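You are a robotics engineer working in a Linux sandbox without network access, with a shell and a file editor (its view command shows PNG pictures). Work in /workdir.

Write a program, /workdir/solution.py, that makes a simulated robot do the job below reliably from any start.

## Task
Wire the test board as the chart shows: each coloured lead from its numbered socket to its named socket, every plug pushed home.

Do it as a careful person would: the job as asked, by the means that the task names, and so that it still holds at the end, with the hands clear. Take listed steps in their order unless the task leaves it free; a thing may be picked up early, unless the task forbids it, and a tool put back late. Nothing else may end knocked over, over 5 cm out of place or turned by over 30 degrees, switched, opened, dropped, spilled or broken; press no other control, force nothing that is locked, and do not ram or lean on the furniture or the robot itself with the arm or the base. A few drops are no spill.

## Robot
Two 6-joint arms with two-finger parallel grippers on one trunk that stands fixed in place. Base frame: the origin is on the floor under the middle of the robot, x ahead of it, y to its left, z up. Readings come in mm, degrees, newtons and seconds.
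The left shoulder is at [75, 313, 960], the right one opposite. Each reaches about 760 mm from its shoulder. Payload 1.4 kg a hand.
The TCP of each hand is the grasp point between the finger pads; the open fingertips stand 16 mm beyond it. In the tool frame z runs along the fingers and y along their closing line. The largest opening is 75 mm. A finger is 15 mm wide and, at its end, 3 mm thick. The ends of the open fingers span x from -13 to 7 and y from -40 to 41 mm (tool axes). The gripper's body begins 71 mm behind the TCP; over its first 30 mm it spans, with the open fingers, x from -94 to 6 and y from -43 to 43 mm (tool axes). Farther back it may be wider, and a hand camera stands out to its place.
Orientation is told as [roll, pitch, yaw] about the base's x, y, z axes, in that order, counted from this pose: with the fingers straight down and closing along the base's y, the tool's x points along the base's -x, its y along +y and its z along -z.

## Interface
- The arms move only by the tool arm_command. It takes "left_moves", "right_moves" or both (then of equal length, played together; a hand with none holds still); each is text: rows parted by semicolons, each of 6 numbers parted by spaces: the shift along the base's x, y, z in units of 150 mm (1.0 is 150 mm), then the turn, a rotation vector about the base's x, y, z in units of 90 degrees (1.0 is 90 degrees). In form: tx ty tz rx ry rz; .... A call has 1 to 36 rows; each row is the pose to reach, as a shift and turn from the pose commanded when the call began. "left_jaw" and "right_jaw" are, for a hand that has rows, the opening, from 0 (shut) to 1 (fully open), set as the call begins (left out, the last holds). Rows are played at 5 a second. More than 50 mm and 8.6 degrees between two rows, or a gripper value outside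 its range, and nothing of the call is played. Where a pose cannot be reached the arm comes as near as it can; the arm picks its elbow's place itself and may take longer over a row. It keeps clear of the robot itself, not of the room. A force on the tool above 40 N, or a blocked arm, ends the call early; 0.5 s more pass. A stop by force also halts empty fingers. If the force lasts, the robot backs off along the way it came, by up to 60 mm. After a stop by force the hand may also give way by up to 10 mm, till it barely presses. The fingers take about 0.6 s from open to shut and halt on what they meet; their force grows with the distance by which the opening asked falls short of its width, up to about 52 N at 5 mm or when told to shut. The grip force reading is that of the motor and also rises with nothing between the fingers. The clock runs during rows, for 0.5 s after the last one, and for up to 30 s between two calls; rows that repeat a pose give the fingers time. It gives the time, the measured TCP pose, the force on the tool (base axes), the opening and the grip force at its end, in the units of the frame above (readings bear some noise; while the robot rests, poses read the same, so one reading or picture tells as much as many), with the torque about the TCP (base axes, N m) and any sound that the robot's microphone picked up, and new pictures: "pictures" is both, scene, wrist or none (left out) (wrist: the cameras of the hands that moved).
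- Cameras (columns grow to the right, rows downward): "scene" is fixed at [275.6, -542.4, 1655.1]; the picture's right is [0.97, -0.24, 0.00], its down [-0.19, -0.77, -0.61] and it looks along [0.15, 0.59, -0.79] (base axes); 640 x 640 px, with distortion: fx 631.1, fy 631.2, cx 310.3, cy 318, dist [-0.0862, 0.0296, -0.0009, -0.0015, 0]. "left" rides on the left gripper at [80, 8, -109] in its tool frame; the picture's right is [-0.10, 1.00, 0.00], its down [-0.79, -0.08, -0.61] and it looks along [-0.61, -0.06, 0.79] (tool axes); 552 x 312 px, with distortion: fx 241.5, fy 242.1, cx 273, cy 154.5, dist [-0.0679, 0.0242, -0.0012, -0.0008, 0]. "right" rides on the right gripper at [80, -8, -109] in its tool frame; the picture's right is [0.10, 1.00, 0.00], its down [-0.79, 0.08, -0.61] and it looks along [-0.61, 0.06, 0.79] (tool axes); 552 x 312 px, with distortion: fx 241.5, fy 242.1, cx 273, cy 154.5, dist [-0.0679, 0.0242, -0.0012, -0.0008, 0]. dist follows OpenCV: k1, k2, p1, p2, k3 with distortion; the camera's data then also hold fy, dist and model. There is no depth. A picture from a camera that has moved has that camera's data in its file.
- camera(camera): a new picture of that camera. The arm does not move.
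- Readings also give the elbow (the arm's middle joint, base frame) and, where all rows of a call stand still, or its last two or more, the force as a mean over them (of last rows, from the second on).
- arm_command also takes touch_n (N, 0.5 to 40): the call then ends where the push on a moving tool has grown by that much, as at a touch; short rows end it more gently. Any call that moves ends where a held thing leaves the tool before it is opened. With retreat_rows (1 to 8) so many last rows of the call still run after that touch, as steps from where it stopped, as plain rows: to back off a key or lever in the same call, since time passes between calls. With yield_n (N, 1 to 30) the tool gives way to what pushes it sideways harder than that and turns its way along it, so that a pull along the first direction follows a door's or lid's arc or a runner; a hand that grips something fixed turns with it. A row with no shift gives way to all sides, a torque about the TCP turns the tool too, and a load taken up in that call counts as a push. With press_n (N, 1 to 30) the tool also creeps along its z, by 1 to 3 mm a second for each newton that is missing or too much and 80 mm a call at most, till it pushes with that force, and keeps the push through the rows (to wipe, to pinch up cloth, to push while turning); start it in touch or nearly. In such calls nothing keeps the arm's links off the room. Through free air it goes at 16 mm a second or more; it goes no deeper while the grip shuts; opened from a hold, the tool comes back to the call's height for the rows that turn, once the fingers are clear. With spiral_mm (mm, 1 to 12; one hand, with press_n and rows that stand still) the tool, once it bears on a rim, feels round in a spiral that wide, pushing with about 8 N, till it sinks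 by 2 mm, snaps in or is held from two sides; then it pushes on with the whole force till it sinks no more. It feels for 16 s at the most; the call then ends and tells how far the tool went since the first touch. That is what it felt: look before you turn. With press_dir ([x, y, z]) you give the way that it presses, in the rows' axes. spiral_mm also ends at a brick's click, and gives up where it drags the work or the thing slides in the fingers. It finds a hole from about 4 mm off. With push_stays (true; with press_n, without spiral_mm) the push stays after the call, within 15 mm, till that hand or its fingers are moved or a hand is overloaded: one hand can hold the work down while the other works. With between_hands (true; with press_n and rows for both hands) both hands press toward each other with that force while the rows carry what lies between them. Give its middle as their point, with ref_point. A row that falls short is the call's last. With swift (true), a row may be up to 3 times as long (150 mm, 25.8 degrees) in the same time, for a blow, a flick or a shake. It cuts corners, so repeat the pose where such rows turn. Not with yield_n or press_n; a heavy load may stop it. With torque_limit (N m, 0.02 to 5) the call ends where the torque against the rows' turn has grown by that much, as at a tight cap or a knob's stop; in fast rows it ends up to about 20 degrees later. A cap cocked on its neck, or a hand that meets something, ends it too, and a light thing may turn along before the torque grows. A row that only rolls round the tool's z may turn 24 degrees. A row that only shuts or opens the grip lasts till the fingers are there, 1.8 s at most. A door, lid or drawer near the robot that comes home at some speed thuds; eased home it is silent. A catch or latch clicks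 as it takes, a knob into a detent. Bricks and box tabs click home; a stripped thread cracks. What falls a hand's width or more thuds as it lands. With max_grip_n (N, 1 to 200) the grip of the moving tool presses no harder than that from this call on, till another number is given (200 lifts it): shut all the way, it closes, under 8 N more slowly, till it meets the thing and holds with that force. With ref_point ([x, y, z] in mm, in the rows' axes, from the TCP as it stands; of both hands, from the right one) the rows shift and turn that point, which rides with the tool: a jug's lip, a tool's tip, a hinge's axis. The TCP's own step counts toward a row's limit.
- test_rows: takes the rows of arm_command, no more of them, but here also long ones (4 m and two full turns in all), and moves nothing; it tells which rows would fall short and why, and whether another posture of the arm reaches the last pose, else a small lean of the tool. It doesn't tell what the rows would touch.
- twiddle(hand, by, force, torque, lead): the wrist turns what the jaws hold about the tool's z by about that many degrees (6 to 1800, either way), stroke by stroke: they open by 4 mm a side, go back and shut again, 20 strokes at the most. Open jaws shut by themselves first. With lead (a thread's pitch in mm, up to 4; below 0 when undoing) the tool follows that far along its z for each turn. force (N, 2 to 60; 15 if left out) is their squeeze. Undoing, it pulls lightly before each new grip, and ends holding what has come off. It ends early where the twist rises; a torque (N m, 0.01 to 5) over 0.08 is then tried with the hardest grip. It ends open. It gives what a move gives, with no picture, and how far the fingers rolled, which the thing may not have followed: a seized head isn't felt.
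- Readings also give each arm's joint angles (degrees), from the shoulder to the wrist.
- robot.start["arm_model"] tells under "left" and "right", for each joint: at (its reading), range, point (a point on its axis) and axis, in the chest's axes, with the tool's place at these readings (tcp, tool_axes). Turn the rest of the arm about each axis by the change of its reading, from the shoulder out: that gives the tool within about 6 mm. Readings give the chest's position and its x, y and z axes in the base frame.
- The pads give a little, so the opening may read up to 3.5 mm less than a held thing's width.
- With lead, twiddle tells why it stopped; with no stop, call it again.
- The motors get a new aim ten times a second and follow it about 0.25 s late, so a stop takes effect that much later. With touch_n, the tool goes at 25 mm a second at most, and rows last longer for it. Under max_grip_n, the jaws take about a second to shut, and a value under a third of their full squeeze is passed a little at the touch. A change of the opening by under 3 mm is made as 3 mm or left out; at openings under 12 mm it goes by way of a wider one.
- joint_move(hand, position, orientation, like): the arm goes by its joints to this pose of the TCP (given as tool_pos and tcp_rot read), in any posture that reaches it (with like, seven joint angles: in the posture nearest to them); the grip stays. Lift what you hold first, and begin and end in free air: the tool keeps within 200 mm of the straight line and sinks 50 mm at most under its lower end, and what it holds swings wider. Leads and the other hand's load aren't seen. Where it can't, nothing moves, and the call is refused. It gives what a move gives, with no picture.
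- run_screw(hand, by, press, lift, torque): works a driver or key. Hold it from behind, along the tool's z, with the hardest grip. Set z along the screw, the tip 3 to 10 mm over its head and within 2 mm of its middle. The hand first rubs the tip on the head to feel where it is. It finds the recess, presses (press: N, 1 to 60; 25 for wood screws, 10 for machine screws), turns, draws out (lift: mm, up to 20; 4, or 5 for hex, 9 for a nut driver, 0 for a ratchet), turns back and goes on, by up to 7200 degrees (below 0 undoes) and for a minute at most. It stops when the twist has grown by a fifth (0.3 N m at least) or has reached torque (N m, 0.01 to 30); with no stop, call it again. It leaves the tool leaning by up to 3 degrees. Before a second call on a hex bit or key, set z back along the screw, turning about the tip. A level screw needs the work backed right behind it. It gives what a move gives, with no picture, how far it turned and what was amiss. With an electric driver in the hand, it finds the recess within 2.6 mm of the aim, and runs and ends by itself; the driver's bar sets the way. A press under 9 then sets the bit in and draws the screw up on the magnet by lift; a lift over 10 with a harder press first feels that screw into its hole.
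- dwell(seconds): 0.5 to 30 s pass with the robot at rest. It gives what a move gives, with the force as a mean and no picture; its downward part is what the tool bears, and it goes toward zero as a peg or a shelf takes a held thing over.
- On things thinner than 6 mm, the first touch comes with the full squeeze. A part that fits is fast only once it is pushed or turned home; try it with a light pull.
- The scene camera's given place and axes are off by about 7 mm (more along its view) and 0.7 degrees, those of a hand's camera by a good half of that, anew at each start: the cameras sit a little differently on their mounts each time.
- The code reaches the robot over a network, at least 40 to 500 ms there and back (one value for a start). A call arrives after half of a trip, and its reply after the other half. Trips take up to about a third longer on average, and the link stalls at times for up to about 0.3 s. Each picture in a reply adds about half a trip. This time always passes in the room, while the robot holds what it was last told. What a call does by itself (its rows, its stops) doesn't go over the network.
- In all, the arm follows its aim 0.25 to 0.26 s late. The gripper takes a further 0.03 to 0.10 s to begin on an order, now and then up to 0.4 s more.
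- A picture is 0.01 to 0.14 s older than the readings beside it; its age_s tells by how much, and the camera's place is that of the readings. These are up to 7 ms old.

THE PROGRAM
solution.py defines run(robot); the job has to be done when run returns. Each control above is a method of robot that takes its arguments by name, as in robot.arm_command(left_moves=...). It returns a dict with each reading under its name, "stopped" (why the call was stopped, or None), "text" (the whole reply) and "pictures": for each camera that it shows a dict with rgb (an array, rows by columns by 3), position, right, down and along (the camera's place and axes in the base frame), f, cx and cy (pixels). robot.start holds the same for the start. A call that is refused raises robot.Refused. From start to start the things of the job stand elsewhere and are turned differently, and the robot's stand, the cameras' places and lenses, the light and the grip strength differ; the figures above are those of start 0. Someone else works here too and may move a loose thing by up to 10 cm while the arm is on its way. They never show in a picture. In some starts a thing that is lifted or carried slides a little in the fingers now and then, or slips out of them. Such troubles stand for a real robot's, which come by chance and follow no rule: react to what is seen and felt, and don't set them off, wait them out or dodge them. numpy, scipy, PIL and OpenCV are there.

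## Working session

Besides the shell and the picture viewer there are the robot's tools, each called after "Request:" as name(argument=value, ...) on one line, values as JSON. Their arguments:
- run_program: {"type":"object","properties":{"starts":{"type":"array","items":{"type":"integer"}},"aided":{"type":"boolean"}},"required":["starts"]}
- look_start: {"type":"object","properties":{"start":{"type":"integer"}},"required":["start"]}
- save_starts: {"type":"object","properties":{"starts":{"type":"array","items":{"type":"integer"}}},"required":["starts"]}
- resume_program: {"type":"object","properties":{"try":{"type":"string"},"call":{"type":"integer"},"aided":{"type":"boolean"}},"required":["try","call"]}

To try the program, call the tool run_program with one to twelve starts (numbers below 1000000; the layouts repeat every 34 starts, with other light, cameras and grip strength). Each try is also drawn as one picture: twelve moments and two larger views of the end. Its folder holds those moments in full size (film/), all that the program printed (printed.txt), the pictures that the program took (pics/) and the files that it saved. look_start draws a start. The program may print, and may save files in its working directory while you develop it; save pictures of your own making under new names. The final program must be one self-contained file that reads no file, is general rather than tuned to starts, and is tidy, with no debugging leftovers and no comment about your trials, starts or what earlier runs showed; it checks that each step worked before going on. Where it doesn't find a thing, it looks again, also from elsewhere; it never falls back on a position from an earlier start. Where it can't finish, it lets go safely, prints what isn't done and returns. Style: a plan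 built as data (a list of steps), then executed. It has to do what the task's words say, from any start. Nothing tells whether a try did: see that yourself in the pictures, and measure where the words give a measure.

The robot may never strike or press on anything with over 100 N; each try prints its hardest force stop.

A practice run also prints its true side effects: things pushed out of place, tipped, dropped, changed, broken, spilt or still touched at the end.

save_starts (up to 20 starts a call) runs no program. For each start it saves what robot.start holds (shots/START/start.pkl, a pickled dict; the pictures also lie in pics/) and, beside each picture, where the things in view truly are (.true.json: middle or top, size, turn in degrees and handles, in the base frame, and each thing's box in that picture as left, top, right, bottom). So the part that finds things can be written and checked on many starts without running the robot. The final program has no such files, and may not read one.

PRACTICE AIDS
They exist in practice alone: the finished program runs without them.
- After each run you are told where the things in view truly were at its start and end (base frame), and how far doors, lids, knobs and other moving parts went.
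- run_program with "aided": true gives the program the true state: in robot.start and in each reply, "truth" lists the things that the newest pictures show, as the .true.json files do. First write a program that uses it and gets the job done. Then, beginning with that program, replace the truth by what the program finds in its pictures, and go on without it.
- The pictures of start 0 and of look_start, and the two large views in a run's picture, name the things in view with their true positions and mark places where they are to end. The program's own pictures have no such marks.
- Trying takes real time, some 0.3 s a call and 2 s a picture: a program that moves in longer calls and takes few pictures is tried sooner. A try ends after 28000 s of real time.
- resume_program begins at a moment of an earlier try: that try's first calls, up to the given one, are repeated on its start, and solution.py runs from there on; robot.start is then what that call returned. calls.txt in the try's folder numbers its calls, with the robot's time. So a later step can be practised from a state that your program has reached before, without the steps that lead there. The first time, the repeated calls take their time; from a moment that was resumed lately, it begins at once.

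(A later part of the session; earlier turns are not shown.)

```bash
cd /workdir; cat src/b_fit.py src/e_survey.py
```

```text
# ---------------------------------------------------------------- fitting models to edges

Edges = namedtuple("Edges", "points along weight bright")


def box_hides(eye, points, low, high):
    """Whether a box lies between the eye and the points (all in the box's frame)."""
    way = eye - points
    way = np.where(np.abs(way) < 1e-6, 1e-6, way)
    a, b = (np.asarray(low) - points) / way, (np.asarray(high) - points) / way
    enter, leave = np.minimum(a, b).max(-1), np.maximum(a, b).min(-1)
    return (leave > np.maximum(enter, 0)) & (enter < 1)


def trace_edges(view, points, along, reach, bright=None):
    """Seeks the picture's edge across each model edge.

    Gives the offset in pixels, its strength, the strength right on the model's edge, and how
    the offset follows a move of the point. With bright (a step toward the brighter side), only
    edges of that sense count.
    """
    at = view.pixels(points)
    tangent = unit(view.pixels(points + 0.3 * along) - at)
    normal = tangent[..., ::-1] * [1, -1]
    slope = np.stack([((view.pixels(points + 0.3 * axis) - at) * normal).sum(-1) / 0.3 for axis in np.eye(3)], -1)
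    pace = max(0.5, reach / 8)
    count = int(np.ceil(reach / pace)) + 1
    offsets = np.arange(-count, count + 1) * pace
    line = at[..., None, :] + normal[..., None, :] * offsets[:, None]
    colour = sum(view.sample(line + k * tangent[..., None, :]) for k in (-1.2, 0.0, 1.2)) / 3
    change = colour[..., 2:, :] - colour[..., :-2, :]
    strength = np.sqrt((change ** 2).sum(-1))
    if bright is not None:
        sense = np.sign((slope * bright).sum(-1))[..., None]
        strength = strength * (change.sum(-1) * sense >= 0)
    offsets = offsets[1:-1]
    best = (np.sqrt(strength) * (1 - 0.4 * (offsets / offsets[-1]) ** 2)).argmax(-1).clip(1, len(offsets) - 2)
    before, peak, after = (np.take_along_axis(strength, best[..., None] + k, -1)[..., 0] for k in (-1, 0, 1))
    offset = offsets[best] + pace * np.clip(0.5 * (before - after) / np.minimum(before - 2 * peak + after, -1e-3), -1, 1)
    seen = view.inside(at, 2)
    return offset, peak * seen, strength[..., count - 1] * seen, slope


def fit_poses(views, p, R, model, prior, spread, reaches):
    """Refines many poses of a model at once.

    model(eye) gives the edges that show from eye, in the model's frame. The poses are drawn
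    toward prior, whose spread is a 6 by 6 matrix (mm and radians). Gives places, axes and
    each pose's support in the pictures.
    """
    precision = np.linalg.inv(spread)
    for reach in reaches:
        away = np.c_[p - prior.p, rotvec(R @ np.swapaxes(prior.R, -1, -2))]
        normal, pull = np.tile(precision, (len(p), 1, 1)), -away @ precision
        support = -0.5 * np.einsum("hi,ij,hj->h", away, precision, away)
        for view in views:
            edges = model(np.einsum("hji,hj->hi", R, view.pose.p - p))
            turned = [None if v is None else v @ np.swapaxes(R, 1, 2) for v in (edges.points, edges.along, edges.bright)]
            points = turned[0] + p[:, None]
            offset, strength, on_edge, slope = trace_edges(view, points, turned[1], reach, turned[2])
            weight = edges.weight * (view.sample(view.pixels(points), view.covered) == 0)
            support += (weight * (np.log1p(on_edge / 6) - 0.6)).sum(1)
            scale = max(0.4, reach / 3)
            weight = weight * strength ** 2 / (strength ** 2 + 64) / (scale ** 2 + offset ** 2)
            jacobian = np.concatenate([slope, np.cross(turned[0], slope)], -1)
            normal += np.einsum("hn,hni,hnj->hij", weight, jacobian, jacobian)
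            pull += np.einsum("hn,hni->hi", weight * offset, jacobian)
        step = np.linalg.solve(normal, pull[..., None])[..., 0]
        p, R = p + step[:, :3], rotmat(step[:, 3:]) @ R
    return p, R, support


def spread_of(mm, degrees, axes=np.eye(3)):
    """The spread of a pose, from standard deviations along and about the given axes."""
    frame = np.kron(np.eye(2), axes)
    return frame @ np.diag(np.r_[np.ones(3) * mm, np.radians(np.ones(3) * degrees)] ** 2) @ frame.T


# ---------------------------------------------------------------- the hand in its own camera
# Points on the open finger at +y, in the tool's frame.

FINGER_OUTSIDE = np.array([(4.5, 40.9, 14.5), (4.5, 45.3, -9.5), (4.5, 62.0, -50.0)])
FINGER_INSIDE = np.array([(-8.5, 37.5, 11.5), (-15.5, 37.5, 0.5), (-26.5, 37.5, -14.5), (-40.5, 37.5, -36.5)])
FINGER_END = np.array([4.5, 39.2, 15.8])
OPEN = 75.0


def hand_mask(view, tool, width):
    """The pixels that the camera's own gripper covers."""
    tip = np.r_[FINGER_OUTSIDE[:2], FINGER_INSIDE[:2], [FINGER_END, (4.5, 37.5, 15.8)]]
    root = np.r_[FINGER_OUTSIDE[1:], FINGER_INSIDE[1:], [(4.5, 63, -70), (-58, 37.5, -55)]]
    parts = [(part - [0, (OPEN - width) / 2, 0]) * [1, s, 1] for part in (tip, root) for s in (1, -1)]
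    parts.append(np.array(list(itertools.product((4.5,), (-20 - width * 0.6, 20 + width * 0.6), (-60, -125)))))
    mask = np.zeros(view.rgb.shape[:2], np.uint8)
    for part in parts:
        cv2.fillConvexPoly(mask, cv2.convexHull(view.pixels(place(tool, part)).round().astype(np.int32)), 1)
    return cv2.dilate(mask, np.ones((3, 3), np.uint8))


def fit_mount(pictures, mount):
    """The camera's true pose on its tool, from the outline of the open fingers."""
    rows = []
    for s in (1, -1):
        for line, out in ((FINGER_OUTSIDE * [1, s, 1], s), (FINGER_INSIDE * [1, s, 1], -s)):
            rows += [np.r_[a + t * (b - a), unit(b - a), 0, out, 0]
                     for a, b in zip(line, line[1:]) for t in np.linspace(0.15, 0.85, 6)]
        rows += [np.r_[FINGER_END * [1, s, 1], 0, 1, 0, UP]] * 4
    points, along, bright = np.split(np.array(rows), 3, axis=1)
    starts = mount.p + np.array(list(itertools.product((-5.0, 0.0, 5.0), repeat=3)))
    p, R, support = fit_poses([View(picture, mount) for picture in pictures], starts, np.tile(np.eye(3), (27, 1, 1)),
                              lambda eye: Edges(points - mount.p, along, np.ones((len(eye), len(points))), bright),
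                              Pose(mount.p, np.eye(3)), spread_of(4, 0.2), (8, 6, 4, 3, 2, 1.5, 1.5))
    best = support.argmax()
    return compose(inverse(Pose(p[best] - R[best] @ mount.p, R[best])), mount)


# ---------------------------------------------------------------- the board
# Its frame: origin on the wood under the middle of the numbered row, x toward the named row, y along the rows.

SOCKETS = 8
PITCH, NAMED_X, SOCKET_Z, BOARD_Z = 42.0, 95.0, 22.0, TABLE_Z + 15
BAR = np.array([[-14.0, -167.0, 0.0], [14.0, 167.0, SOCKET_Z]])
BLOCK = np.array([[-12.0, -13.0, 0.0], [12.0, 13.0, SOCKET_Z]])
WOOD = np.array([[-54.0, -179.0], [163.0, 179.0]])
NUMBER_LABEL = np.array([[-41.0, -15.0], [-19.0, 15.0]])
NAME_LABEL = np.array([[57.0, -20.0], [73.0, 20.0]])
HOLE = np.array([[-4.35, -6.0], [4.35, 6.0]])

Socket = namedtuple("Socket", "named index")


def mouth(socket):
    """The middle of a socket's opening, in the board's frame."""
    return np.array([NAMED_X * socket.named, ((SOCKETS - 1) / 2 - socket.index) * PITCH, SOCKET_Z])


def board_edges():
    rows = []

    def outline(corners, z, inside_bright, sides, count):
        (x0, y0), (x1, y1) = corners[0][:2], corners[1][:2]
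        for t in (np.arange(count) + 0.7) / (count + 0.4):
            x, y = x0 + t * (x1 - x0), y0 + t * (y1 - y0)
            for side, point, inward in (("f", (x0, y), (1, 0)), ("b", (x1, y), (-1, 0)),
                                        ("r", (x, y0), (0, 1)), ("l", (x, y1), (0, -1))):
                if side in sides:
                    rows.append([*point, z, inward[1], inward[0], 0, *np.multiply(inward, inside_bright), 0])

    for index in range(SOCKETS):
        near, far = mouth(Socket(False, index))[:2], mouth(Socket(True, index))[:2]
        outline(NUMBER_LABEL + near, 0, 1, "fbrl", 4)
        outline(NAME_LABEL + near, 0, 1, "fb", 4)
        outline(HOLE + far, SOCKET_Z, -1, "fbrl", 3)
        outline(BLOCK[:, :2] + far, SOCKET_Z, 1, "brl", 3)
    outline(BAR, 0, -1, "f", 24)
    outline(BAR, SOCKET_Z, -1, "b", 24)
    outline(BAR, SOCKET_Z, -1, "rl", 4)
    return np.split(np.array(rows, float), 3, axis=1)


BOARD_EDGES = board_edges()


def board_model(eye):
    points, along, bright = BOARD_EDGES
    boxes = [BAR] + [BLOCK + mouth(Socket(True, index)) * [1, 1, 0] for index in range(SOCKETS)]
    hidden = np.any([box_hides(eye[:, None], points, low + 0.6, high - 0.6) for low, high in boxes], 0)
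    return Edges(points, along, 1.0 - hidden, bright)


def fit_board(view, guess, doubt=4.0):
    """The board as this picture shows it, from a guess good to about doubt, and its support."""
    steps = (-1.5, 0, 1.5)
    starts = guess.p + doubt * np.array(list(itertools.product(steps, steps, (0,))))
    p, R, support = fit_poses([view], starts, np.tile(guess.R, (len(starts), 1, 1)), board_model, guess,
                              spread_of(2 * doubt, doubt / 2), (7, 6, 5, 4, 3, 2, 1.5, 1.5))
    best = support.argmax()
    return Pose(p[best], R[best]), support[best]


def seek_board(view):
    """Finds the board anywhere on the table, by its blue bar and white labels on brown wood.

    The camera may look some degrees off its readings, so several leans of it are tried.
    """
    warmth = np.log((view.rgb[..., 0] + 8) / (view.rgb[..., 2] + 8))
    warmth = np.clip(warmth - np.median(warmth[view.covered == 0]), -0.5, 0.5) * (view.covered == 0)
    cell, half = 4.0, np.array([112.0, 200.0])
    around = np.stack(np.mgrid[-half[0]:half[0]:cell, -half[1]:half[1]:cell], -1)
    kernels = {}
    for yaw in range(-18, 19, 3):
        x, y = np.moveaxis(around @ rz(yaw)[:2, :2], -1, 0)
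        on_wood = (x > WOOD[0, 0]) & (np.abs(y) < WOOD[1, 1])
        label = (x > NUMBER_LABEL[0, 0]) & (x < NUMBER_LABEL[1, 0]) & (np.abs(wrap(y - PITCH / 2, PITCH)) < NUMBER_LABEL[1, 1])
        label |= (x > NAME_LABEL[0, 0]) & (x < NAME_LABEL[1, 0])
        low = on_wood * ((x < BAR[0, 0] - 2) | ((x > 42) & (x < 80))) - 2.0 * label * (np.abs(y) < 168)
        kernels[yaw] = (low.astype(np.float32), -np.float32((np.abs(x) < BAR[1, 0]) & (np.abs(y) < BAR[1, 1])))
    ground = np.stack(np.mgrid[120:780:cell, -480:600:cell], -1)
    found = []
    for a, b in itertools.product(range(-8, 9, 4), repeat=2):
        lean = Pose(view.pose.p - rx(a) @ ry(b) @ view.pose.p, rx(a) @ ry(b))
        flats = []
        for z in (BOARD_Z, BOARD_Z + SOCKET_Z):
            pixels = view.pixels(place(lean, np.dstack([ground, np.full(ground.shape[:2], z)])))
            flats.append(np.float32(view.sample(pixels, np.float32(warmth)) * view.inside(pixels)))
        for yaw, pair in kernels.items():
            score = sum(cv2.matchTemplate(flat, kernel, cv2.TM_CCORR) for flat, kernel in zip(flats, pair))
            i, j = np.unravel_index(score.argmax(), score.shape)
            found.append((score[i, j], compose(lean, Pose(np.r_[ground[i, j] + half, BOARD_Z], rz(yaw)))))
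    found.sort(key=lambda item: -item[0])
    best = max((fit_board(view, guess, 6.0) for _, guess in found[:6]), key=lambda item: item[1])[0]
    return max((fit_board(view, shifted(best, k * PITCH * best.R[:, 1])) for k in range(-3, 4)), key=lambda item: item[1])


# ---------------------------------------------------------------- the plug
# Its frame: origin in the middle of the body's shoulder, z toward the tip, x along the body's wider side.

BODY = np.array([[-8.0, -7.0, -24.0], [8.0, 7.0, 0.0]])
TIP = np.array([[-5.25, -3.75, 0.0], [5.25, 3.75, 8.5]])
TIP_END = np.array([3.6, 2.9, 10.0])
ROUNDING, BOOT_END, BOOT_RADII = 1.2, -33.0, (4.5, 2.9)


def plug_edges():
    """Rows of point, direction, the normals of the two faces that meet there, and the rounding."""
    rows = []

    def edge(a, b, first, second, count, radius=0.0):
        first, second = unit(first), unit(second)
        for t in (np.arange(count) + 0.8) / (count + 0.6):
            rows.append(np.r_[a + t * (b - a) - radius * (first + second), unit(b - a), first, second, radius])

    for sx, sy in itertools.product((1, -1), repeat=2):
        for (low, high), count, radius in ((BODY, 6, ROUNDING), (TIP, 3, 0.0)):
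            corner = high * [sx, sy, 0]
            edge(corner + UP * low[2], corner + UP * high[2], (sx, 0, 0), (0, sy, 0), count, radius)
    for axis, sign in itertools.product((0, 1), (1, -1)):
        out, across = sign * np.eye(3)[axis], np.eye(3)[1 - axis]
        for half, z, first, second, radius in ((BODY[1], BODY[0, 2], out, -UP, ROUNDING), (BODY[1], 0, out, UP, ROUNDING),
                                               (TIP[1], 0, out, out, 0.0), (TIP[1], TIP[1, 2], out, out + UP, 0.0),
                                               (TIP_END, TIP_END[2], out + UP, UP, 0.0)):
            middle, span = out * half[axis] + UP * z, across * half[1 - axis]
            edge(middle - span, middle + span, first, second, 4 if radius else 3, radius)
    return np.split(np.array(rows), [3, 6, 9, 12], axis=1)


PLUG_EDGES = plug_edges()


def plug_model(eye):
    points, along, first, second, radius = PLUG_EDGES
    way = unit(eye[:, None] - points)
    facing = np.stack([(way * first).sum(-1), (way * second).sum(-1)])
    front, outline = facing.max(0), facing.min(0) < 0
    inner = 0.4 * np.clip(facing.min(0) / 0.2 - 1, 0, 1)
    weight = np.clip(front / 0.1, 0, 1) * np.where(outline | (first == second).all(1), 1.0, inner)
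    grazing = unit(np.cross(way, along))
    grazing *= np.sign((grazing * (first + second)).sum(-1, keepdims=True))
    points = points + radius * np.where(outline[..., None], grazing, unit(first + second))
    sideways, toward = unit(np.cross(eye, UP))[:, None], unit(eye * [1, 1, 0])[:, None]
    t, sign = np.array([0.25, 0.55, 0.85] * 2)[:, None], np.repeat([1, -1], 3)[:, None]
    slant = sideways * sign * (BOOT_RADII[1] - BOOT_RADII[0]) + UP * (BOOT_END - BODY[0, 2])
    boot = sideways * sign * BOOT_RADII[0] + UP * BODY[0, 2] + t * slant
    points = np.concatenate([points, boot, toward * BOOT_RADII[1] + UP * BOOT_END], 1)
    along = np.concatenate([np.broadcast_to(along, way.shape), unit(slant), sideways], 1)
    weight = np.c_[weight, np.ones((len(eye), len(t))), np.full(len(eye), 2.0)]
    for (low, high), margin in ((BODY, 0.7), (TIP, 0.3)):
        weight = weight * ~box_hides(eye[:, None], points, low + margin, high - margin)
    return Edges(points, along, weight, None)


# ---------------------------------------------------------------- finding the board and the arms' errors

Sighting = namedtuple("Sighting", "hand read board")  # a tool reading, and the board in that camera's frame

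GOOD_BOARD = 250.0
HOME = {hand: Pose(np.array([280.0, 430.0 * SIDE[hand], 1000.0]), pointing(0, 0)) for hand in HANDS}
FLEX = np.array([0.0, 0.2, 0.6, 1.0, 1.0, 0.5])


def calibrate(arms, sightings):
    """Sets the arms' errors so that all sightings agree on one level board, and gives that board."""
    doubt = np.r_[0.5, 0.5, 0.6, 4, 4, 4, 0.6, 0.8, 0.8, 0.8, 0.3, 0.3, 0.3]
    mounts = {hand: arms.arm[hand].seen_mount for hand in HANDS if arms.arm[hand].seen_mount}
    middle = [NAMED_X / 2, 0, SOCKET_Z / 2]

    def apply(x):
        for (hand, mount), y in zip(mounts.items(), x[3:].reshape(len(mounts), -1) * doubt):
            arm = arms.arm[hand]
            arm.offset, arm.flex = y[:6], FLEX * (1 + y[6])
            arm.mount = Pose(mount.p + y[7:10], rotmat(np.radians(y[10:])) @ mount.R)
        return Pose(np.array([x[0], x[1], BOARD_Z]), rz(x[2]))

    def misfit(x):
        board, rows = apply(x), [x[3:], [x[2] / 5]]
        for hand, read, seen in sightings:
            seen = compose(compose(arms.arm[hand].true(read), arms.arm[hand].mount), seen)
            rows += [place(seen, middle) - place(board, middle), np.degrees(rotvec(seen.R @ board.R.T)) * 4]
        return np.concatenate(rows)

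    start = np.r_[450.0, 50.0, 0.0, np.zeros(len(mounts) * len(doubt))]
    return apply(least_squares(misfit, least_squares(misfit, start).x, loss="soft_l1", f_scale=2.0).x)


def aimed_at(target, R, distance, lead=0.3):
    """The tool pose whose camera has the target just clear of its fingertips."""
    return Pose(target - R @ (np.array([80.0, 0.0, -109.0]) + distance * unit([-lead, 0, 1])), R)


def survey(arms):
    """Shows the board to each hand's camera from several postures; gives the board."""
    sightings, board = [], None
    arms.travel(HOME)
    for hand in HANDS:
        s, whites = SIDE[hand], []
        places = [(330, 100 * s), (300, 20 * s), (380, 180 * s)]
        if board is not None:
            places.insert(0, (np.clip(board.p[0] - 110, 270, 380), s * np.clip(s * board.p[1] + 30, -40, 200)))
        for x, y in places:
            arms.travel(*arms.best([{hand: Pose(np.array([x, y, 1010.0]), pointing(-10 * s, tilt))}] for tilt in range(5, 45, 4)))
            view = arms.look(hand)
            seen, support = seek_board(view)
            if support > GOOD_BOARD:
                break
        else:
            raise Failed("the board was not found")
        for posture in (None, (0, 35, 240), (-45, 42, 260), (25, 15, 250), (-60, 10, 280), (0, 40, 200)):
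            if posture:
                yaw, tilt, distance = posture
                arms.travel(*arms.best([{hand: aimed_at(place(board, [50, s * y, 10]), pointing(s * yaw * k, tilt + more), distance)}]
                                       for k in (1, 0.5, 0, -1) for more in (0, 10, 20) for y in (0, 40, 80, 120)))
                view = arms.look(hand)
                seen, support = fit_board(view, board, 6.0)
            if support > GOOD_BOARD:
                sightings.append(Sighting(hand, arms.read(hand), compose(inverse(view.pose), seen)))
                board = calibrate(arms, sightings)
                whites += list(label_white(view, seen))
        arms.arm[hand].white = np.median(whites, 0)
        arms.travel({hand: HOME[hand]})
    return board


def study_chart(arms, board):
    """Looks at the chart until all its squares have been read; gives its pose and the leads that it asks for."""
    chart = Pose(place(board, [260, 0, -15]), board.R @ ry(CHART_LEAN))
    first = "left" if board.p[1] > 0 else "right"
    for hand in (first, OTHER[first]):
        for yaw, distance, lead in ((0, 520, 0.38), (0, 560, 0.34), (-15, 520, 0.38), (15, 520, 0.42), (0, 460, 0.36)):
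            target, facing = place(chart, [0, 0, 160]), heading(chart.R[:, 0]) + yaw
            arms.travel(*arms.best([{hand: aimed_at(target, pointing(facing - SIDE[hand] * turn, tilt), distance - less, lead)}]
                                   for less in (0, 50, 100) for turn in (0, 10, 20, 30) for tilt in (48, 40, 56)))
            seen, squares = read_chart(arms.look(hand), board)
            if np.isfinite(squares[..., 0]).sum() > SOCKETS:
                chart = seen
            leads = leads_of(squares)
            if leads:
                arms.travel({hand: HOME[hand]})
                return chart, leads
        arms.travel({hand: HOME[hand]})
    raise Failed("the chart could not be read")


def look_down(arms, hand, target, distance):
    """A picture of a place on the table, from as steeply above as the arm can."""
    toward = heading(target - shoulder(hand))
    arms.travel(*arms.best([{hand: aimed_at(target, pointing(toward + turn, tilt), distance)}]
                           for tilt in range(-10, 60, 5) for turn in (0, 30, -30, 90, -90)))
    return arms.look(hand)
```

```bash
cd /workdir; cat src/c_see.py; cat dry.py
```

```text
# ---------------------------------------------------------------- colours
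# As shares of the white of the board's labels.

COLOURS = {"red": (0.82, 0.28, 0.27), "green": (0.27, 0.64, 0.38), "blue": (0.27, 0.45, 0.80),
           "orange": (0.95, 0.55, 0.25), "purple": (0.53, 0.34, 0.74), "brown": (0.53, 0.35, 0.25),
           "white": (1.0, 1.0, 1.0), "yellow": (1.02, 0.86, 0.26)}


def label_white(view, board):
    """The colours that this picture gives to the white of the number labels."""
    spots = [mouth(Socket(False, index)) * [1, 1, 0] + [NUMBER_LABEL[:, 0].mean(), y, 0]
             for index in range(SOCKETS) for y in (-11, 11)]
    pixels = view.pixels(place(board, spots))
    return view.sample(pixels)[view.shows(pixels)]


def unlike(shades, colour, light=0.45):
    """How far shades are from a colour; brightness counts less than hue."""
    ratio = np.log((shades + 0.05) / np.add(colour, 0.05))
    level = ratio.mean(-1)
    return np.hypot(dist(ratio, level[..., None]) / 0.25, level / light)


# ---------------------------------------------------------------- the chart
# Its frame: origin in the middle of the card's foot, z up the card, y to its left, x out of its back.

Lead = namedtuple("Lead", "colour numbered named")

CHART_LEAN, CHART_PITCH = 30.0, 50.0
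CHART_CARD = ((-5.0, -220.0, 0.0), (150.0, 220.0, 320.0))
CHART_ROWS = ((83.0, 14.5), (231.0, 11.5))  # each row's height on the card, and half that of its squares
CHART_SQUARES = np.array([[(0.0, ((SOCKETS - 1) / 2 - index) * CHART_PITCH, z) for index in range(SOCKETS)]
                          for z, _ in CHART_ROWS])
CHART_PAPER = CHART_SQUARES[:, :, None] + np.array([[0, CHART_PITCH / 2, 0], [0, -CHART_PITCH / 2, 0]])


def chart_model(eye):
    rows = []
    for squares, (_, half) in zip(CHART_SQUARES, CHART_ROWS):
        for middle, side, t in itertools.product(squares, (1, -1), (-8, 8)):
            rows += [np.r_[middle + [0, side * 14.5, t], UP], np.r_[middle + [0, t, side * half], 0, 1, 0]]
    points, along = np.split(np.array(rows), 2, axis=1)
    return Edges(points, along, np.ones((len(eye), len(points))), None)


def read_chart(view, board):
    """The chart's pose, and the colour of each of its squares against its paper (nan where it doesn't show)."""
    feet = place(board, np.stack(np.mgrid[170:380:8, -260:261:8, -15:-14], -1).reshape(-1, 3))
    found = []
    for yaw in range(-35, 36, 5):
        R = board.R @ rz(yaw) @ ry(CHART_LEAN)
        pixels = view.pixels(feet[:, None, None] + CHART_SQUARES @ R.T)
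        beside = view.pixels(feet[:, None, None, None] + CHART_PAPER @ R.T)
        squares, paper = view.sample(pixels), view.sample(beside)
        contrast = dist(paper, squares[..., None, :]).min(-1) - dist(paper[..., 0, :], paper[..., 1, :])
        score = (contrast.clip(-30, 60) * view.shows(pixels) * view.shows(beside).all(-1)).sum((1, 2))
        found += [(score[k], feet[k], R) for k in np.argsort(-score)[:2]]
    _, p, R = max(found, key=lambda item: item[0])
    starts = p + CHART_PITCH * np.arange(-2, 3)[:, None] * R[:, 1]
    p, R, support = fit_poses([view], starts, np.tile(R, (5, 1, 1)), chart_model, Pose(p, R),
                              spread_of([15, 100, 8], 4, R), (6, 5, 4, 3, 2, 2))
    chart = Pose(p[support.argmax()], R[support.argmax()])
    pixels, beside = view.pixels(place(chart, CHART_SQUARES)), view.pixels(place(chart, CHART_PAPER))
    shown = view.shows(pixels) & view.shows(beside).all(-1) & (support.max() > 60)
    return chart, np.where(shown[..., None], view.sample(pixels) / view.sample(beside).mean(2), np.nan)


def leads_of(squares):
    """The leads that the chart's two rows of coloured squares ask for; None if a square is in doubt."""
    if np.isnan(squares).any():
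        return None
    costs = [np.array([unlike(row, colour) for colour in COLOURS.values()]) for row in squares]
    orders = [linear_sum_assignment(cost)[1] for cost in costs]
    if any((cost.argmin(1) != order).any() for cost, order in zip(costs, orders)):
        return None
    return [Lead(colour, Socket(False, int(low)), Socket(True, int(high))) for colour, low, high in zip(COLOURS, *orders)]


# ---------------------------------------------------------------- finding plugs

Plug = namedtuple("Plug", "pose support")

PLUG_MIDDLE = np.array([0.0, 0.0, -12.0])
PLUG_REACHES = (5, 4, 3, 2, 2, 1.5, 1.5)


def spot_plugs(view, plane, half, colour, turns, count, shaded=False):
    """Where a plane shows something like a plug: a coloured body with a black boot.

    The search covers half mm each way along the plane's x and y, with the plug turned by any of
    turns from x. Gives the bodies' middles and the ways that they point.
    """
    cell = 1.5
    flat = np.stack(np.mgrid[-half[0] - 30:half[0] + 30:cell, -half[1] - 30:half[1] + 30:cell, 0:1], -1)[:, :, 0]
    pixels = view.pixels(place(plane, flat))
    shades, shown = view.sample(pixels) / view.white, view.shows(pixels)
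    like = np.float32(np.exp(-unlike(shades, COLOURS[colour], 0.9 if shaded else 0.45) ** 2 / 2) * shown)
    dark = np.float32(np.clip((0.55 - shades.max(-1)) / 0.3, 0, 1) * shown)
    around = np.stack(np.mgrid[-30:30.1:cell, -30:30.1:cell], -1)
    scores = []
    for turn in turns:
        x, y = np.moveaxis(around @ rz(turn)[:2, :2], -1, 0)
        y = np.abs(y)

        def mean(image, inside):
            return cv2.filter2D(image, -1, np.float32(inside) / inside.sum())

        body = mean(like, (np.abs(x) < 10) & (y < 6)) - 0.6 * mean(like, (np.abs(x) < 14) & (y > 12) & (y < 17))
        boot = mean(dark, (np.abs(x + 16.5) < 3.5) & (y < 3)) - 0.7 * mean(dark, (np.abs(x + 19) < 5) & (y > 8) & (y < 12))
        if shaded and colour == "white":
            body = 1 - mean(dark, (x > -10) & (x < 20) & (y < 12)) - mean(np.float32(~shown), (np.abs(x + 17) < 8) & (y < 8))
        scores.append(np.maximum(body, 0) * (np.maximum(boot, 0) + 0.1))
    scores = np.array(scores)
    best, which = scores.max(0), scores.argmax(0)
    rows, columns = np.nonzero((best == cv2.dilate(best, np.ones((11, 11)))) & (best > 0.015))
    return [(place(plane, flat[i, j]), plane.R @ rz(turns[which[i, j]])[:, 0])
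            for i, j in sorted(zip(rows, columns), key=lambda at: -best[at])[:count]]


def plug_at(middle, tip, wide):
    """The pose of a plug from its body's middle, the way its tip points and about that of its wide side."""
    narrow = unit(np.cross(tip, wide))
    R = np.c_[np.cross(narrow, tip), narrow, tip]
    return Pose(middle - R @ PLUG_MIDDLE, R)


def fit_plug(views, starts, spread, reaches=PLUG_REACHES):
    """The best fit of a plug from several starting poses, each with this spread."""
    p, R = np.array([pose.p for pose in starts]), np.array([pose.R for pose in starts])
    p, R, support = fit_poses(views, p, R, plug_model, Pose(p, R), spread, reaches)
    best = support.argmax()
    return Plug(Pose(p[best], R[best]), support[best])


def plug_shades(view, plug):
    """The colours of a plug's body, on the face that the camera sees best, of its boot and of its tip; nan if hidden."""
    eye = (view.pose.p - plug.p) @ plug.R
    out = np.eye(3)[np.abs(eye[:2]).argmax()]
    across, face = np.cross(out, UP), out * np.sign(eye)
    shades = []
    for offset, half, heights in ((face * BODY[1], 3, (-7, -12, -17)), (face * 3, 1, (-27, -28.5, -30)),
                                  (face * TIP[1], 1.5, (3.5, 5, 6.5))):
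        points = np.array([offset + t * across + z * UP for t in (-half, 0, half) for z in heights])
        pixels = view.pixels(place(plug, points))
        shown = view.shows(pixels) & ~(box_hides(eye, points, BODY[0] - 1, BODY[1] + 1) & (half < 3))
        shades.append(np.median(view.sample(pixels)[shown], 0) / view.white if shown.sum() > 4 else np.full(3, np.nan))
    return shades


def looks_like(view, plug, colour, ground=None):
    """Whether what shows of a plug at this pose has the right colours."""
    body, boot, end = plug_shades(view, plug)
    rivals = COLOURS if ground is None else {**COLOURS, "ground": ground}
    return (unlike(body, COLOURS[colour]) < 1.2 and min(rivals, key=lambda name: unlike(body, rivals[name])) == colour
            and not boot.min() > 0.5 * body.min() + 0.15 and not unlike(end, COLOURS["white"]) > 1.5)


def might_be(view, plug, colour):
    """Whether what shows of a plug at this pose has about the right hue and a dark boot, in any light."""
    body, boot, _ = plug_shades(view, plug)
    seen, wanted = (np.divide(shade, np.mean(shade) + 0.01) - 1 for shade in (body, COLOURS[colour]))
    seen, wanted = seen - seen.mean(), wanted - wanted.mean()
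    hue = dist(seen) < 0.3 if colour == "white" else unit(seen) @ unit(wanted) > 0.88 and dist(seen) > 0.3 * dist(wanted)
    return hue and not boot.min() > 0.6 * body.max() + 0.1


def lying_plugs(view, colour, middle, half, z, rough=False):
    """The plugs of one colour that lie about a place on ground of height z, the clearest first."""
    plugs = []
    for spot, tip in spot_plugs(view, Pose(np.r_[middle[:2], z + 9], np.eye(3)), half, colour, range(0, 360, 15), 5):
        starts = [plug_at(spot - 2 * UP + step * tip, rz(turn) @ tip, np.cross(UP, tip))
                  for step in (-4, 0, 4) for turn in (-10, 10)]
        plug = fit_plug([view], starts, spread_of([6, 6, 6], 15) if rough else spread_of([5, 5, 1.5], [5, 5, 12]))
        around = view.pixels(spot + np.array([rz(turn) @ [32, 0, -9] for turn in range(0, 360, 20)]))
        if (plug.support > 38 and looks_like(view, plug.pose, colour, np.median(view.sample(around), 0) / view.white)
                and all(dist(plug.pose.p, other.pose.p) > 10 for other in plugs)):
            plugs.append(plug)
    return sorted(plugs, key=lambda plug: -plug.support)


def crossing(eyes, points, guess):
    """Where the lines from eyes through points come nearest to each other; the guess settles what they leave open."""
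    across = [np.eye(3) - np.outer(way, way) for way in unit(np.subtract(points, eyes))]
    return np.linalg.solve(sum(across) + 0.002 * np.eye(3), sum(a @ eye for a, eye in zip(across, eyes)) + 0.002 * guess)


def sight_axes(view, point):
    """Axes for a plane that faces the camera at a point: x downward, z along the line of sight."""
    way = unit(point - view.pose.p)
    level = unit(np.cross(way, -UP))
    return np.c_[np.cross(level, way), level, way]


def hanging_plug(view, colour, middle, half):
    """The plug that hangs near a place, within half mm (up or down, sideways); None if there is none.

    Its distance and roll are rough.
    """
    def fitted(boot, ways, scales):
        sight = unit(boot - view.pose.p)
        starts = [plug_at(view.pose.p + scale * (boot - view.pose.p) + 16.5 * way, way, rotmat(roll * way) @ np.cross(way, sight))
                  for scale in scales for way in ways for roll in (0.3, 1.3, 2.3)]
        return fit_plug([view], starts, spread_of([4, 4, 20], 9, sight_axes(view, boot)), (6, 5, 4, 3, 2, 2, 1.5, 1.5))

    facing, plugs = unit((middle - view.pose.p) * [1, 1, 0]), []
    plane = Pose(middle, np.c_[-UP, np.cross(facing, -UP), facing])
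    for spot, tip in spot_plugs(view, plane, half, colour, range(-75, 76, 15), 4, True):
        ways = [tip, unit(tip + facing), unit(tip - facing)] + [rotmat(turn * facing) @ -UP for turn in (0, 0.3, -0.3)]
        plug = fitted(spot - 16.5 * tip, ways, (0.9, 1.1))
        plugs += [plug, fitted(place(plug.pose, [0, 0, -28.5]), [plug.pose.R[:, 2]], (0.8, 0.9, 1.0, 1.1, 1.25))]
    return max((plug for plug in plugs if plug.support > 36 and might_be(view, plug.pose, colour)),
               key=lambda plug: plug.support, default=None)


def roll_misfit(view, middle, rolls):
    """How badly the run of shades across a plug's body and tip suits each of these turns about its axis."""
    tip, sight = rolls[0, :, 2], middle - view.pose.p
    across = unit(np.cross(tip, sight))
    x = np.arange(-13.0, 13.1, 0.3)
    slope = abs(unit(sight) @ tip)
    total = 0.0
    for half, radius, heights, worth in ((BODY[1], 0.9, (9 - 12 * slope) * np.linspace(-1, 1, 15), 1.0),
                                         (TIP[1], 0.3, np.linspace(15.5, 19, 5), 0.6)):
        reach = x[np.abs(x) < dist(half) + 2.5]
        profile = view.sample(view.pixels(middle + heights[:, None, None] * tip + reach[:, None] * across)).mean(0)
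        corners = (half - radius) * [(1, 1, 0), (1, -1, 0), (-1, -1, 0), (-1, 1, 0)] @ np.swapaxes(rolls, 1, 2)
        depth = corners @ unit(sight)
        seen = corners @ across / (1 + depth / dist(sight))
        inner = np.take_along_axis(seen, depth.argmin(1)[:, None], 1)[:, 0] * (1 + radius / dist(half))
        edges = np.stack([seen.min(1) - radius, inner, seen.max(1) + radius], -1)
        shift, scale, blur = np.array(list(itertools.product(np.arange(-1.2, 1.3, 0.15), (0.985, 1.0, 1.015), (0.4, 0.6, 0.85)))).T[..., None, None]
        steps = ndtr((reach - (edges[:, None, :, None] * scale + shift)) / blur)
        basis = -np.diff(steps, axis=-2, prepend=1, append=0)
        alike = np.outer([0, 1, -1, 0], [0, 1, -1, 0]) * 0.3 + 1e-3 * np.eye(4)
        pull = basis @ profile
        error = (profile ** 2).sum() - (pull * np.linalg.solve(basis @ np.swapaxes(basis, -1, -2) + alike, pull)).sum((-1, -2))
        total = total + worth * np.log(error.min(1) / len(reach) + 4)
    return total


def plug_from(views, plugs):
    """The pose of a plug that was found in pictures from different sides; its roll may be a quarter turn off."""
    eyes, middles = np.array([view.pose.p for view in views]), np.array([place(plug, PLUG_MIDDLE) for plug in plugs])
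    middle = crossing(eyes, middles, middles[-1])
    sights = unit(middles - eyes)
    normals = unit(np.cross(sights, [plug.R[:, 2] for plug in plugs]))
    tip = unit(np.linalg.solve(normals.T @ normals + 0.005 * np.eye(3), plugs[-1].R[:, 2]))
    rolls = np.array([plug_at(middle, tip, plugs[-1].R[:, 0]).R @ rz(angle) for angle in range(0, 180, 3)])
    seen = [point + sight * ((middle - point) @ sight) for point, sight in zip(middles, sights)]
    misfit = sum(roll_misfit(*pair, rolls) for pair in zip(views, seen))
    return plug_at(seen[-1], tip, rolls[misfit.argmin(), :, 0])


def plug_near(view, guess, colour, doubt, depth=None, turn=3.0):
    """The plug within about doubt of a guess, or None. It lies at the guess's height, unless a doubt in depth is given."""
    axes = sight_axes(view, guess.p) if depth else np.eye(3)
    steps = np.linspace(-doubt, doubt, 2 * int(np.ceil(doubt / 3.5)) + 1)
    p = guess.p + np.array(list(itertools.product(steps, steps, (0,)))) @ axes.T
    R = np.tile(guess.R, (len(p), 1, 1))
    p, R, support = fit_poses([view], p, R, plug_model, Pose(p, R), spread_of([3, 3, depth or 1], turn, axes), PLUG_REACHES)
    for k in np.argsort(-support)[:8]:
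        if support[k] > 20 and might_be(view, Pose(p[k], R[k]), colour):
            return Plug(Pose(p[k], R[k]), support[k])
    return None


def held_plug(view, tool, held, across=0.4, along=2.0, slant=1.5):
    """Where the plug sits in the fingers, from about where it sat; the numbers tell how unsure that is."""
    guess = compose(tool, held)
    closing = tool.R[:, 1]
    axes = np.c_[closing, np.cross(guess.R[:, 2], closing), guess.R[:, 2]]
    steps, turns = (np.linspace(-1.3, 1.3, 2 * int(doubt / size) + 3) * doubt for doubt, size in ((along, 2), (slant, 5)))
    p, R = (np.array(part) for part in zip(*((guess.p + step * axes[:, 2], rotmat(np.radians(turn) * closing) @ guess.R)
                                             for step in steps for turn in turns)))
    p, R, support = fit_poses([view], p, R, plug_model, guess, spread_of([0.7, across, along], [slant, 1.5, 1.5], axes), PLUG_REACHES)
    best = support.argmax()
    return Plug(compose(inverse(tool), Pose(p[best], R[best])), support[best])
# kinematic dry run of the mid-air and plugging steps on all boards
exec(open('T.py').read())
import traceback
B=np.load('boards.npy'); J0=job_of('028_start0',88)
G=globals()
def read(s,h): return s.sent[h] if hasattr(s,'sent') else HOME[h]
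Arms.read=read
V=os.environ.get('V'); NOTE=[]
def play(s,paths,opening=None,**o):
    for h,p in paths.items():
        if min(s.arm[h].room(x) for x in p)<0: raise Failed('row out of reach %s %s'%(h,joints(h,p[-1])[0]))
        s.sent[h]=s.arm[h].command(p[-1])
        if opening and h in opening: s.readings[h+'_gripper_width']=opening[h] or 15.2
        if V and not opening: print('   ',sys._getframe(2).f_code.co_name,h[0],p[-1].p,rpy(p[-1].R),'q',joints(h,p[-1])[0].round())
    s.readings['text']='snap pop'; s.t+=len(p)/5+.8
    return True
Arms.play=play; Arms.look=lambda s,h:None; Arms.settle=lambda s,h,g,*a:s.move({h:g})
Job.watch=lambda s,h,**k:None; Job.board_in=lambda s,v:s.board
def take(job,hand,part,plug):
    hold=compose(inverse(job.arms.pose(hand)),plug); job.arms.grip(hand,0); job.grips[hand]=part; job.holds[hand]=hold
    if part=='front' and SHOW: NOTE.append('%s%d'%('x' if crosswise(hold) else '=',slant_of(hold)))
    return True
Job.take=take; SHOW=os.environ.get('SHOW')
G['plug_near']=lambda v,g,*a:Plug(g,50)
def still_plug(job,hand,middle,half):
    job.P=plug_at(middle+rng.normal(0,10,3),unit(-UP+rng.normal(0,.15,3)),rz(rng.uniform(0,180))[:,0]); return job,Plug(job.P,50)
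hanging_plug=lambda v,*a:Plug(job.P,50)
plug_from=lambda v,p:job.P
def feel_for_opening(job,hand,board,hole):
    job.move({hand:tool_for(board,hole-3*UP,job.holds[hand])}); return True
check_socket=lambda *a:None
_meeting=meeting
def meeting(job,taker,wanted,rolls):
    r=_meeting(job,taker,wanted,rolls)
    if SHOW and job.ends_in(job.lead):
        q=joints(taker,r[taker])[0]; NOTE.append('(%d r%d z%d m%d)'%(bend(wanted,r[taker],-UP),q[5],r[taker].p[2],job.arms.margin(r,dict(hands=30))))
    return r
rng=np.random.default_rng(int(os.environ.get('SEED',1)))
def setup(k):
    a=Arms(Fake({'left_gripper_width':30,'right_gripper_width':30,'left_contact_force':[0,0,0],'right_contact_force':[0,0,0]})); a.t=0
    for h in HANDS: a.arm[h].offset=rng.normal(0,1,6)*[.5,.5,.5,3,3,3]; a.sent[h]=a.arm[h].command(HOME[h])
    job=Job(a); job.set_board(Pose(np.r_[B[k][:2]+[-6,7],755],np.eye(3))); job.set_chart(Pose(place(job.board,[235,0,-15]),ry(30))); job.leads=J0.leads
    return job
def flipped(h,a): return compose(h,Pose(np.zeros(3),rz(a)))
if __name__=='__main__':
  for k in [int(a) for a in sys.argv[1:]]:
    out=[]; t0=time.process_time(); job=setup(k); a=job.arms; plan=make_plan(job)
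    for n in range(0,72,9)[:int(os.environ.get('N',8))]:
        steps=plan[n:n+9]; h=steps[0].hand; o=OTHER[h]; job.lead=steps[0].lead; job.grips={}; job.holds={}; NOTE.clear()
        for x in HANDS: a.sent[x]=a.arm[x].command(HOME[x]); a.arm[x].hanging=np.zeros(3)
        rear=rng.random()<.5; g=h if rear else o; sl=rng.choice([-60,-65,-65,-75,-85,90,100,110]+[-50,120,136]*rear)
        job.grips[g]='rear' if rear else 'front'; job.holds[g]=flipped(hold_by(job.grips[g],sl,4.5),180*(sl>0)+90*(rng.random()<.1)); a.readings[g+'_gripper_width']=15
        a.sent[g]=a.arm[g].command(easy_on_cable(job,g,np.array([400,300*SIDE[g],1260.]),-UP)[0]); a.arm[g].hanging=-LEAD_LENGTH*UP
        name='%s%s%d/%d'%(job.lead.colour[:2],h[0].upper(),slant_of(steps[4].hold).round(),slant_of(steps[6].hold).round())
        try:
            for s in steps[2-rear:7]:
                if V: print(s.action.__name__)
                s.action(job,s)
            a.travel(HOME); out.append(name+''.join(NOTE))
        except Failed as e: out.append('\n  %s FAIL %s sl %s %s %s\n'%(name,e,sl,NOTE,[x.name for x in traceback.extract_tb(e.__traceback__)[1:]]))
    print(k,B[k][:2],' '.join(out),'%.0fs'%(time.process_time()-t0),flush=True)
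```

```bash
cd /workdir; cat S K; grep KEEP runs/039_start0/log.txt | awk '{print $2,$3,$4,$6,$8,$10}' | head -70
```

```text
#!/bin/bash
# S run [n]: step summary of a run
grep -E '^(KEEP|STEPFAIL|END|FAILED)' /workdir/runs/$1/log.txt | awk '/^KEEP/{ if($3!=c){printf "\n%s(%s):",$3,substr($4,1,1); c=$3}; printf " %s@%s",substr($2,1,4),$6; next} /^STEPFAIL/{gsub(/[][\047,]/,""); n=NF; printf "!%s<%s>",$n=="move"?$(n-1)".move":$n,substr($4" "$5" "$6" "$7,1,14); next} {print}' | cut -c1-${2:-420}
#!/bin/bash
# K run call [tail n] [regex] [width]: the log of the step that began at that call
awk -v c=$2 '/^KEEP/{on=($6==c)} on' /workdir/runs/$1/log.txt | grep -v '\[\]$' | grep -vE '^ *(~|\^|File|Traceback|raise|$)' | grep -E "${4:-.}" | tail -n ${3:-30} | sed -E 's/\.0([],) ])/\1/g; s/, / /g; s/ plug.//g; s/[()\x27]//g; s/^ +//; s/ +$//; s/ [0-9.]+s / /; s/ t [0-9.]+ / /' | cut -c1-${5:-170}
pick_up green left 44 22:37:01 108.1
give_to_helper green left 63 22:37:41 163.2
take_from_helper green left 77 22:38:02 193.7
catch green left 90 22:38:25 219.6
plug_in green left 106 22:38:58 255.1
take_from_helper green left 146 22:40:02 323.2
plug_in green left 162 22:40:26 358.9
pick_up yellow right 191 22:41:18 407.7
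give_to_helper yellow right 208 22:41:52 460.9
take_from_helper yellow right 220 22:42:09 487.0
catch yellow right 234 22:42:31 515.2
plug_in yellow right 249 22:43:05 548.6
take_from_helper yellow right 329 22:45:29 678.4
plug_in yellow right 342 22:45:54 706.6
pick_up red left 377 22:46:48 762.8
take_from_helper red left 393 22:47:18 810.2
catch red left 406 22:47:40 837.2
plug_in red left 421 22:48:09 868.5
take_from_helper red left 452 22:48:59 921.3
plug_in red left 468 22:49:20 958.2
pick_up brown right 497 22:50:13 1007.0
give_to_helper brown right 515 22:50:43 1057.9
take_from_helper brown right 528 22:51:02 1085.6
catch brown right 541 22:51:25 1111.6
plug_in brown right 557 22:51:58 1146.7
take_from_helper brown right 631 22:53:53 1267.8
plug_in brown right 644 22:54:14 1294.5
pick_up orange left 702 22:55:00 1384.2
give_to_helper orange left 720 22:55:26 1434.9
take_from_helper orange left 733 22:55:42 1462.9
catch orange left 745 22:55:58 1487.5
plug_in orange left 761 22:56:26 1521.8
take_from_helper orange left 843 22:58:54 1656.5
plug_in orange left 857 22:59:15 1685.9
pick_up white left 899 23:00:12 1755.9
give_to_helper white left 916 23:00:49 1812.9
take_from_helper white left 930 23:01:08 1842.7
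catch white left 944 23:01:28 1870.3
plug_in white left 976 23:02:28 1941.5
take_from_helper white left 1014 23:03:43 2004.5
plug_in white left 1029 23:04:08 2039.1
pick_up blue left 1104 23:06:07 2160.5
take_from_helper blue left 1138 23:06:51 2242.3
catch blue left 1152 23:07:12 2270.9
plug_in blue left 1167 23:07:38 2302.6
take_from_helper blue left 1197 23:08:24 2353.6
plug_in blue left 1211 23:08:54 2388.4
pick_up purple left 1252 23:09:57 2457.5
give_to_helper purple left 1270 23:10:29 2506.8
take_from_helper purple left 1284 23:10:49 2536.8
take_from_helper purple left 1311 23:11:35 2587.6
pick_up purple left 1329 23:12:11 2637.1
take_from_helper purple left 1374 23:13:50 2777.8
catch purple left 1388 23:14:10 2806.2
plug_in purple left 1403 23:14:33 2837.0
take_from_helper purple left 1440 23:15:55 2899.3
plug_in purple left 1455 23:16:30 2932.8
end call 1487 23:17:18 2986.1 
```

```bash
cd /workdir; ls runs/039_start0 | head -30; ls runs/039_start0/film; head -20 runs/039_start0/calls.txt
```

```text
calls.txt
film
film.png
job0044.pkl
job0063.pkl
job0077.pkl
job0090.pkl
job0106.pkl
job0146.pkl
job0162.pkl
job0191.pkl
job0208.pkl
job0220.pkl
job0234.pkl
job0249.pkl
job0329.pkl
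job0342.pkl
job0377.pkl
job0393.pkl
job0406.pkl
job0421.pkl
job0452.pkl
job0468.pkl
job0497.pkl
job0515.pkl
job0528.pkl
job0541.pkl
job0557.pkl
job0631.pkl
job0644.pkl
00_0s.png
01_83s.png
02_141s.png
03_286s.png
04_557s.png
05_763s.png
06_1050s.png
07_1295s.png
08_1772s.png
09_2416s.png
10_2679s.png
11_3004s.png
1 1.6 s arm_command
2 4.8 s arm_command
3 5.4 s camera
4 10.4 s arm_command
5 10.9 s camera
6 14.4 s arm_command
7 15.0 s camera
8 18.9 s arm_command
9 19.5 s camera
10 23.9 s arm_command
11 24.4 s camera
12 28.2 s arm_command
13 28.7 s camera
14 33.0 s arm_command
15 36.8 s arm_command
16 37.3 s camera
17 42.8 s arm_command
18 43.2 s camera
19 46.8 s arm_command
20 47.4 s camera
```

```bash
cd /workdir; cat ins.py; python3 ins.py 039_start0 039_start4 039_start13 039_start30 | cut -c1-200 | head -60
```

```text
import re,sys
for run in sys.argv[1:]:
    for blk in open('/workdir/runs/%s/log.txt'%run).read().split('KEEP ')[1:]:
        head=blk.split('\n')[0].split()
        if head[0]!='plug_in': continue
        out=[]; lev=None; n=0; mx=0
        for l in blk.split('\n'):
            if l.startswith('lower'):
                at=eval(re.search(r'at (\[.*?\])',l)[1]); b=eval(l.split('bears')[1])
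                if abs(abs(at[1])-5)<0.01 and at[0]==0: lev=b; out.append('L%s'%b)
                else: out.append('%g:%s'%(at[0],'in' if b is None else '%d'%round((lev-b)/0.7)))
            elif l.startswith('held_plug') and (not out or out[-1][0] in 'P|'): out.append('s%.0f'%float(re.search(r'slant (\S+)',l)[1]))
            elif l.startswith('push_home'): out.append('P%s%d'%(l.split()[-1][0],mx))
            elif l.startswith('clear_s'): out.append('|')
            elif l.startswith('seen_in'): out.append('h'+l.split()[-1][:4])
            m=re.search(r' F \[\S+ \S+ (\S+)\]',l)
            if m: mx=max(mx,float(m[1]))
        print(run[-2:],head[1][:2],head[2][0],'N' if len(head)>12 else '#',head[4],' '.join(out))
t0 gr l N 106 s35 L-2.0 0.4:2 1.8:1 -1:in PT13 h0.09
t0 gr l # 162 s35 L-1.3 -1.2:in PT15 h-0.4
t0 ye r N 249 s34 L-4.1 0.8:0 2.2:-1 -0.6:1 3.6:1 -2:1 | s34 L-4.8 0.2:in PT12 h0.02
t0 ye r # 342 s35 L-2.7 -1.4:2 -0:in PT13 h0.58
t0 re l N 421 s35 L-1.3 -2:in PT13 h0.21
t0 re l # 468 s35 L-1.3 -2.2:in PT15 h0.07
t0 br r N 557 s35 L-4.8 0.1:-1 1.5:-1 -1.3:0 2.9:-1 -2.7:-1 | s35 L-4.8 -0.9:in PT12 h0.04
t0 br r # 644 s36 L-2.0 | s38 L-4.1 -3.4:in PT14 h-0.0
t0 or l N 761 s35 L-4.8 -0.7:-1 0.7:-1 -2.1:-1 2.1:-1 -3.5:0 | s36 L-3.4 0.1:2 1.5:2 -1.3:in PT11 h0.51
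t0 or l # 857 s35 L-2.0 -0.9:-1 0.5:-1 -2.3:2 1.9:0 -3.7:in PT15 h-0.3
t0 wh l N 976 s35 L-4.1 -2.9:1 -1.5:in PT13 h0.13
t0 wh l # 1029 s35 L-0.6 -8.2:in PF31 | s37 L-2.7 -5:in PT31 h1.33
t0 bl l N 1167 s35 L-1.3 -1.4:in PT11 h0.68
t0 bl l # 1211 s36 L-4.1 -3.4:-1 -2:-1 -4.8:0 -0.6:in PT13 h-0.4
t0 pu l N 1403 s35 L-2.0 -5.4:2 -4:in PT13 hNone
t0 pu l # 1455 s36 L-3.4 -3.5:in PT13 h-0.5
t4 gr l N 101 s35 L-0.6 0.4:in PT12 h0.15
t4 gr l # 144 s19 L2.2 -2.6:in PT15 h-0.3
t4 ye l N 216 s35 L-2.0 -2.3:in PT11 h0.86
t4 ye l # 261 s20 L-0.6 -2:in PT13 h0.85
t4 re l N 337 s35 L0.8 -5.2:in PT15 h0.83
t4 re l # 379 s19 L-0.6 -1.2:2 0.2:in PT12 h0.03
t4 br l N 460 s36 L0.1 -3.2:2 -1.8:1 -4.6:in PT11 h0.36
t4 br l # 510 s21 L2.2 -6.5:-1 -5.1:in PT12 h-0.3
t4 or l N 594 s35 L-0.6 -5.6:0 -4.2:0 -7:2 -2.8:1 -8.4:in PT15 h0.68
t4 or l # 651 s20 L0.1 -5.5:1 -4.1:2 -6.9:in PF29 | s19 L-5.5 -0.6:-1 0.8:1 -2:0 2.2:0 -3.4:1 | s21 L-4.1 -1.6:2 -0.2:0 -3:1 1.2:1 -4.4:2 |
t4 or l # 831 s22 L-0.6 -1.5:in PT24 h1.36
t4 wh l N 955 s35 L-2.7 -3.5:in PT11 hNone
t4 wh l # 1008 s19 L0.8 -7.8:in PF30 | s22 L-2.0 -5.1:-1 -3.7:0 -6.5:1 -2.3:-1 -7.9:in PF30 | s15 L-0.6 -7.6:2 -6.2:1 -9:1 -4.8:-1 -10.4:0 |
t4 wh l # 1167 s20 L-0.6 -6.9:in PT15 h0.62
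t4 bl l N 1241 s36
13 gr l N 108 s35 L-2.7 1.3:in PT12 h0.05
13 gr l # 155 s35 L-2.0 -0.2:2 1.2:-1 -1.6:in PT15 h-0.3
13 ye r N 249 s34 L-3.4 -1.7:2 -0.3:0 -3.1:2 1.1:-1 -4.5:in PT13 h0.25
13 ye r # 310 s36 L-3.4 1.4:0 2.8:-1 0:in PT17 h-0.3
13 re l N 392 s35 L-2.7 -0.1:0 1.3:-1 -1.5:2 2.7:-1 -2.9:2 | s35 L-3.4 0.6:1 2:0 -0.8:2 3.4:-1 -2.2:2 | s35 L-2.0 0.7:in PT12 h0.22
13 re l # 526 s35 L-2.7 -2:2 -0.6:1 -3.4:2 0.8:-1 -4.8:-1 | s35 L-5.5 2.3:-1 3.7:-1 0.9:-1 5.1:-1 -0.5:-1 | s49
30 gr l N 102 s35 L-0.6 -1.7:2 -0.3:2 -3.1:in PT13 h0.15
```

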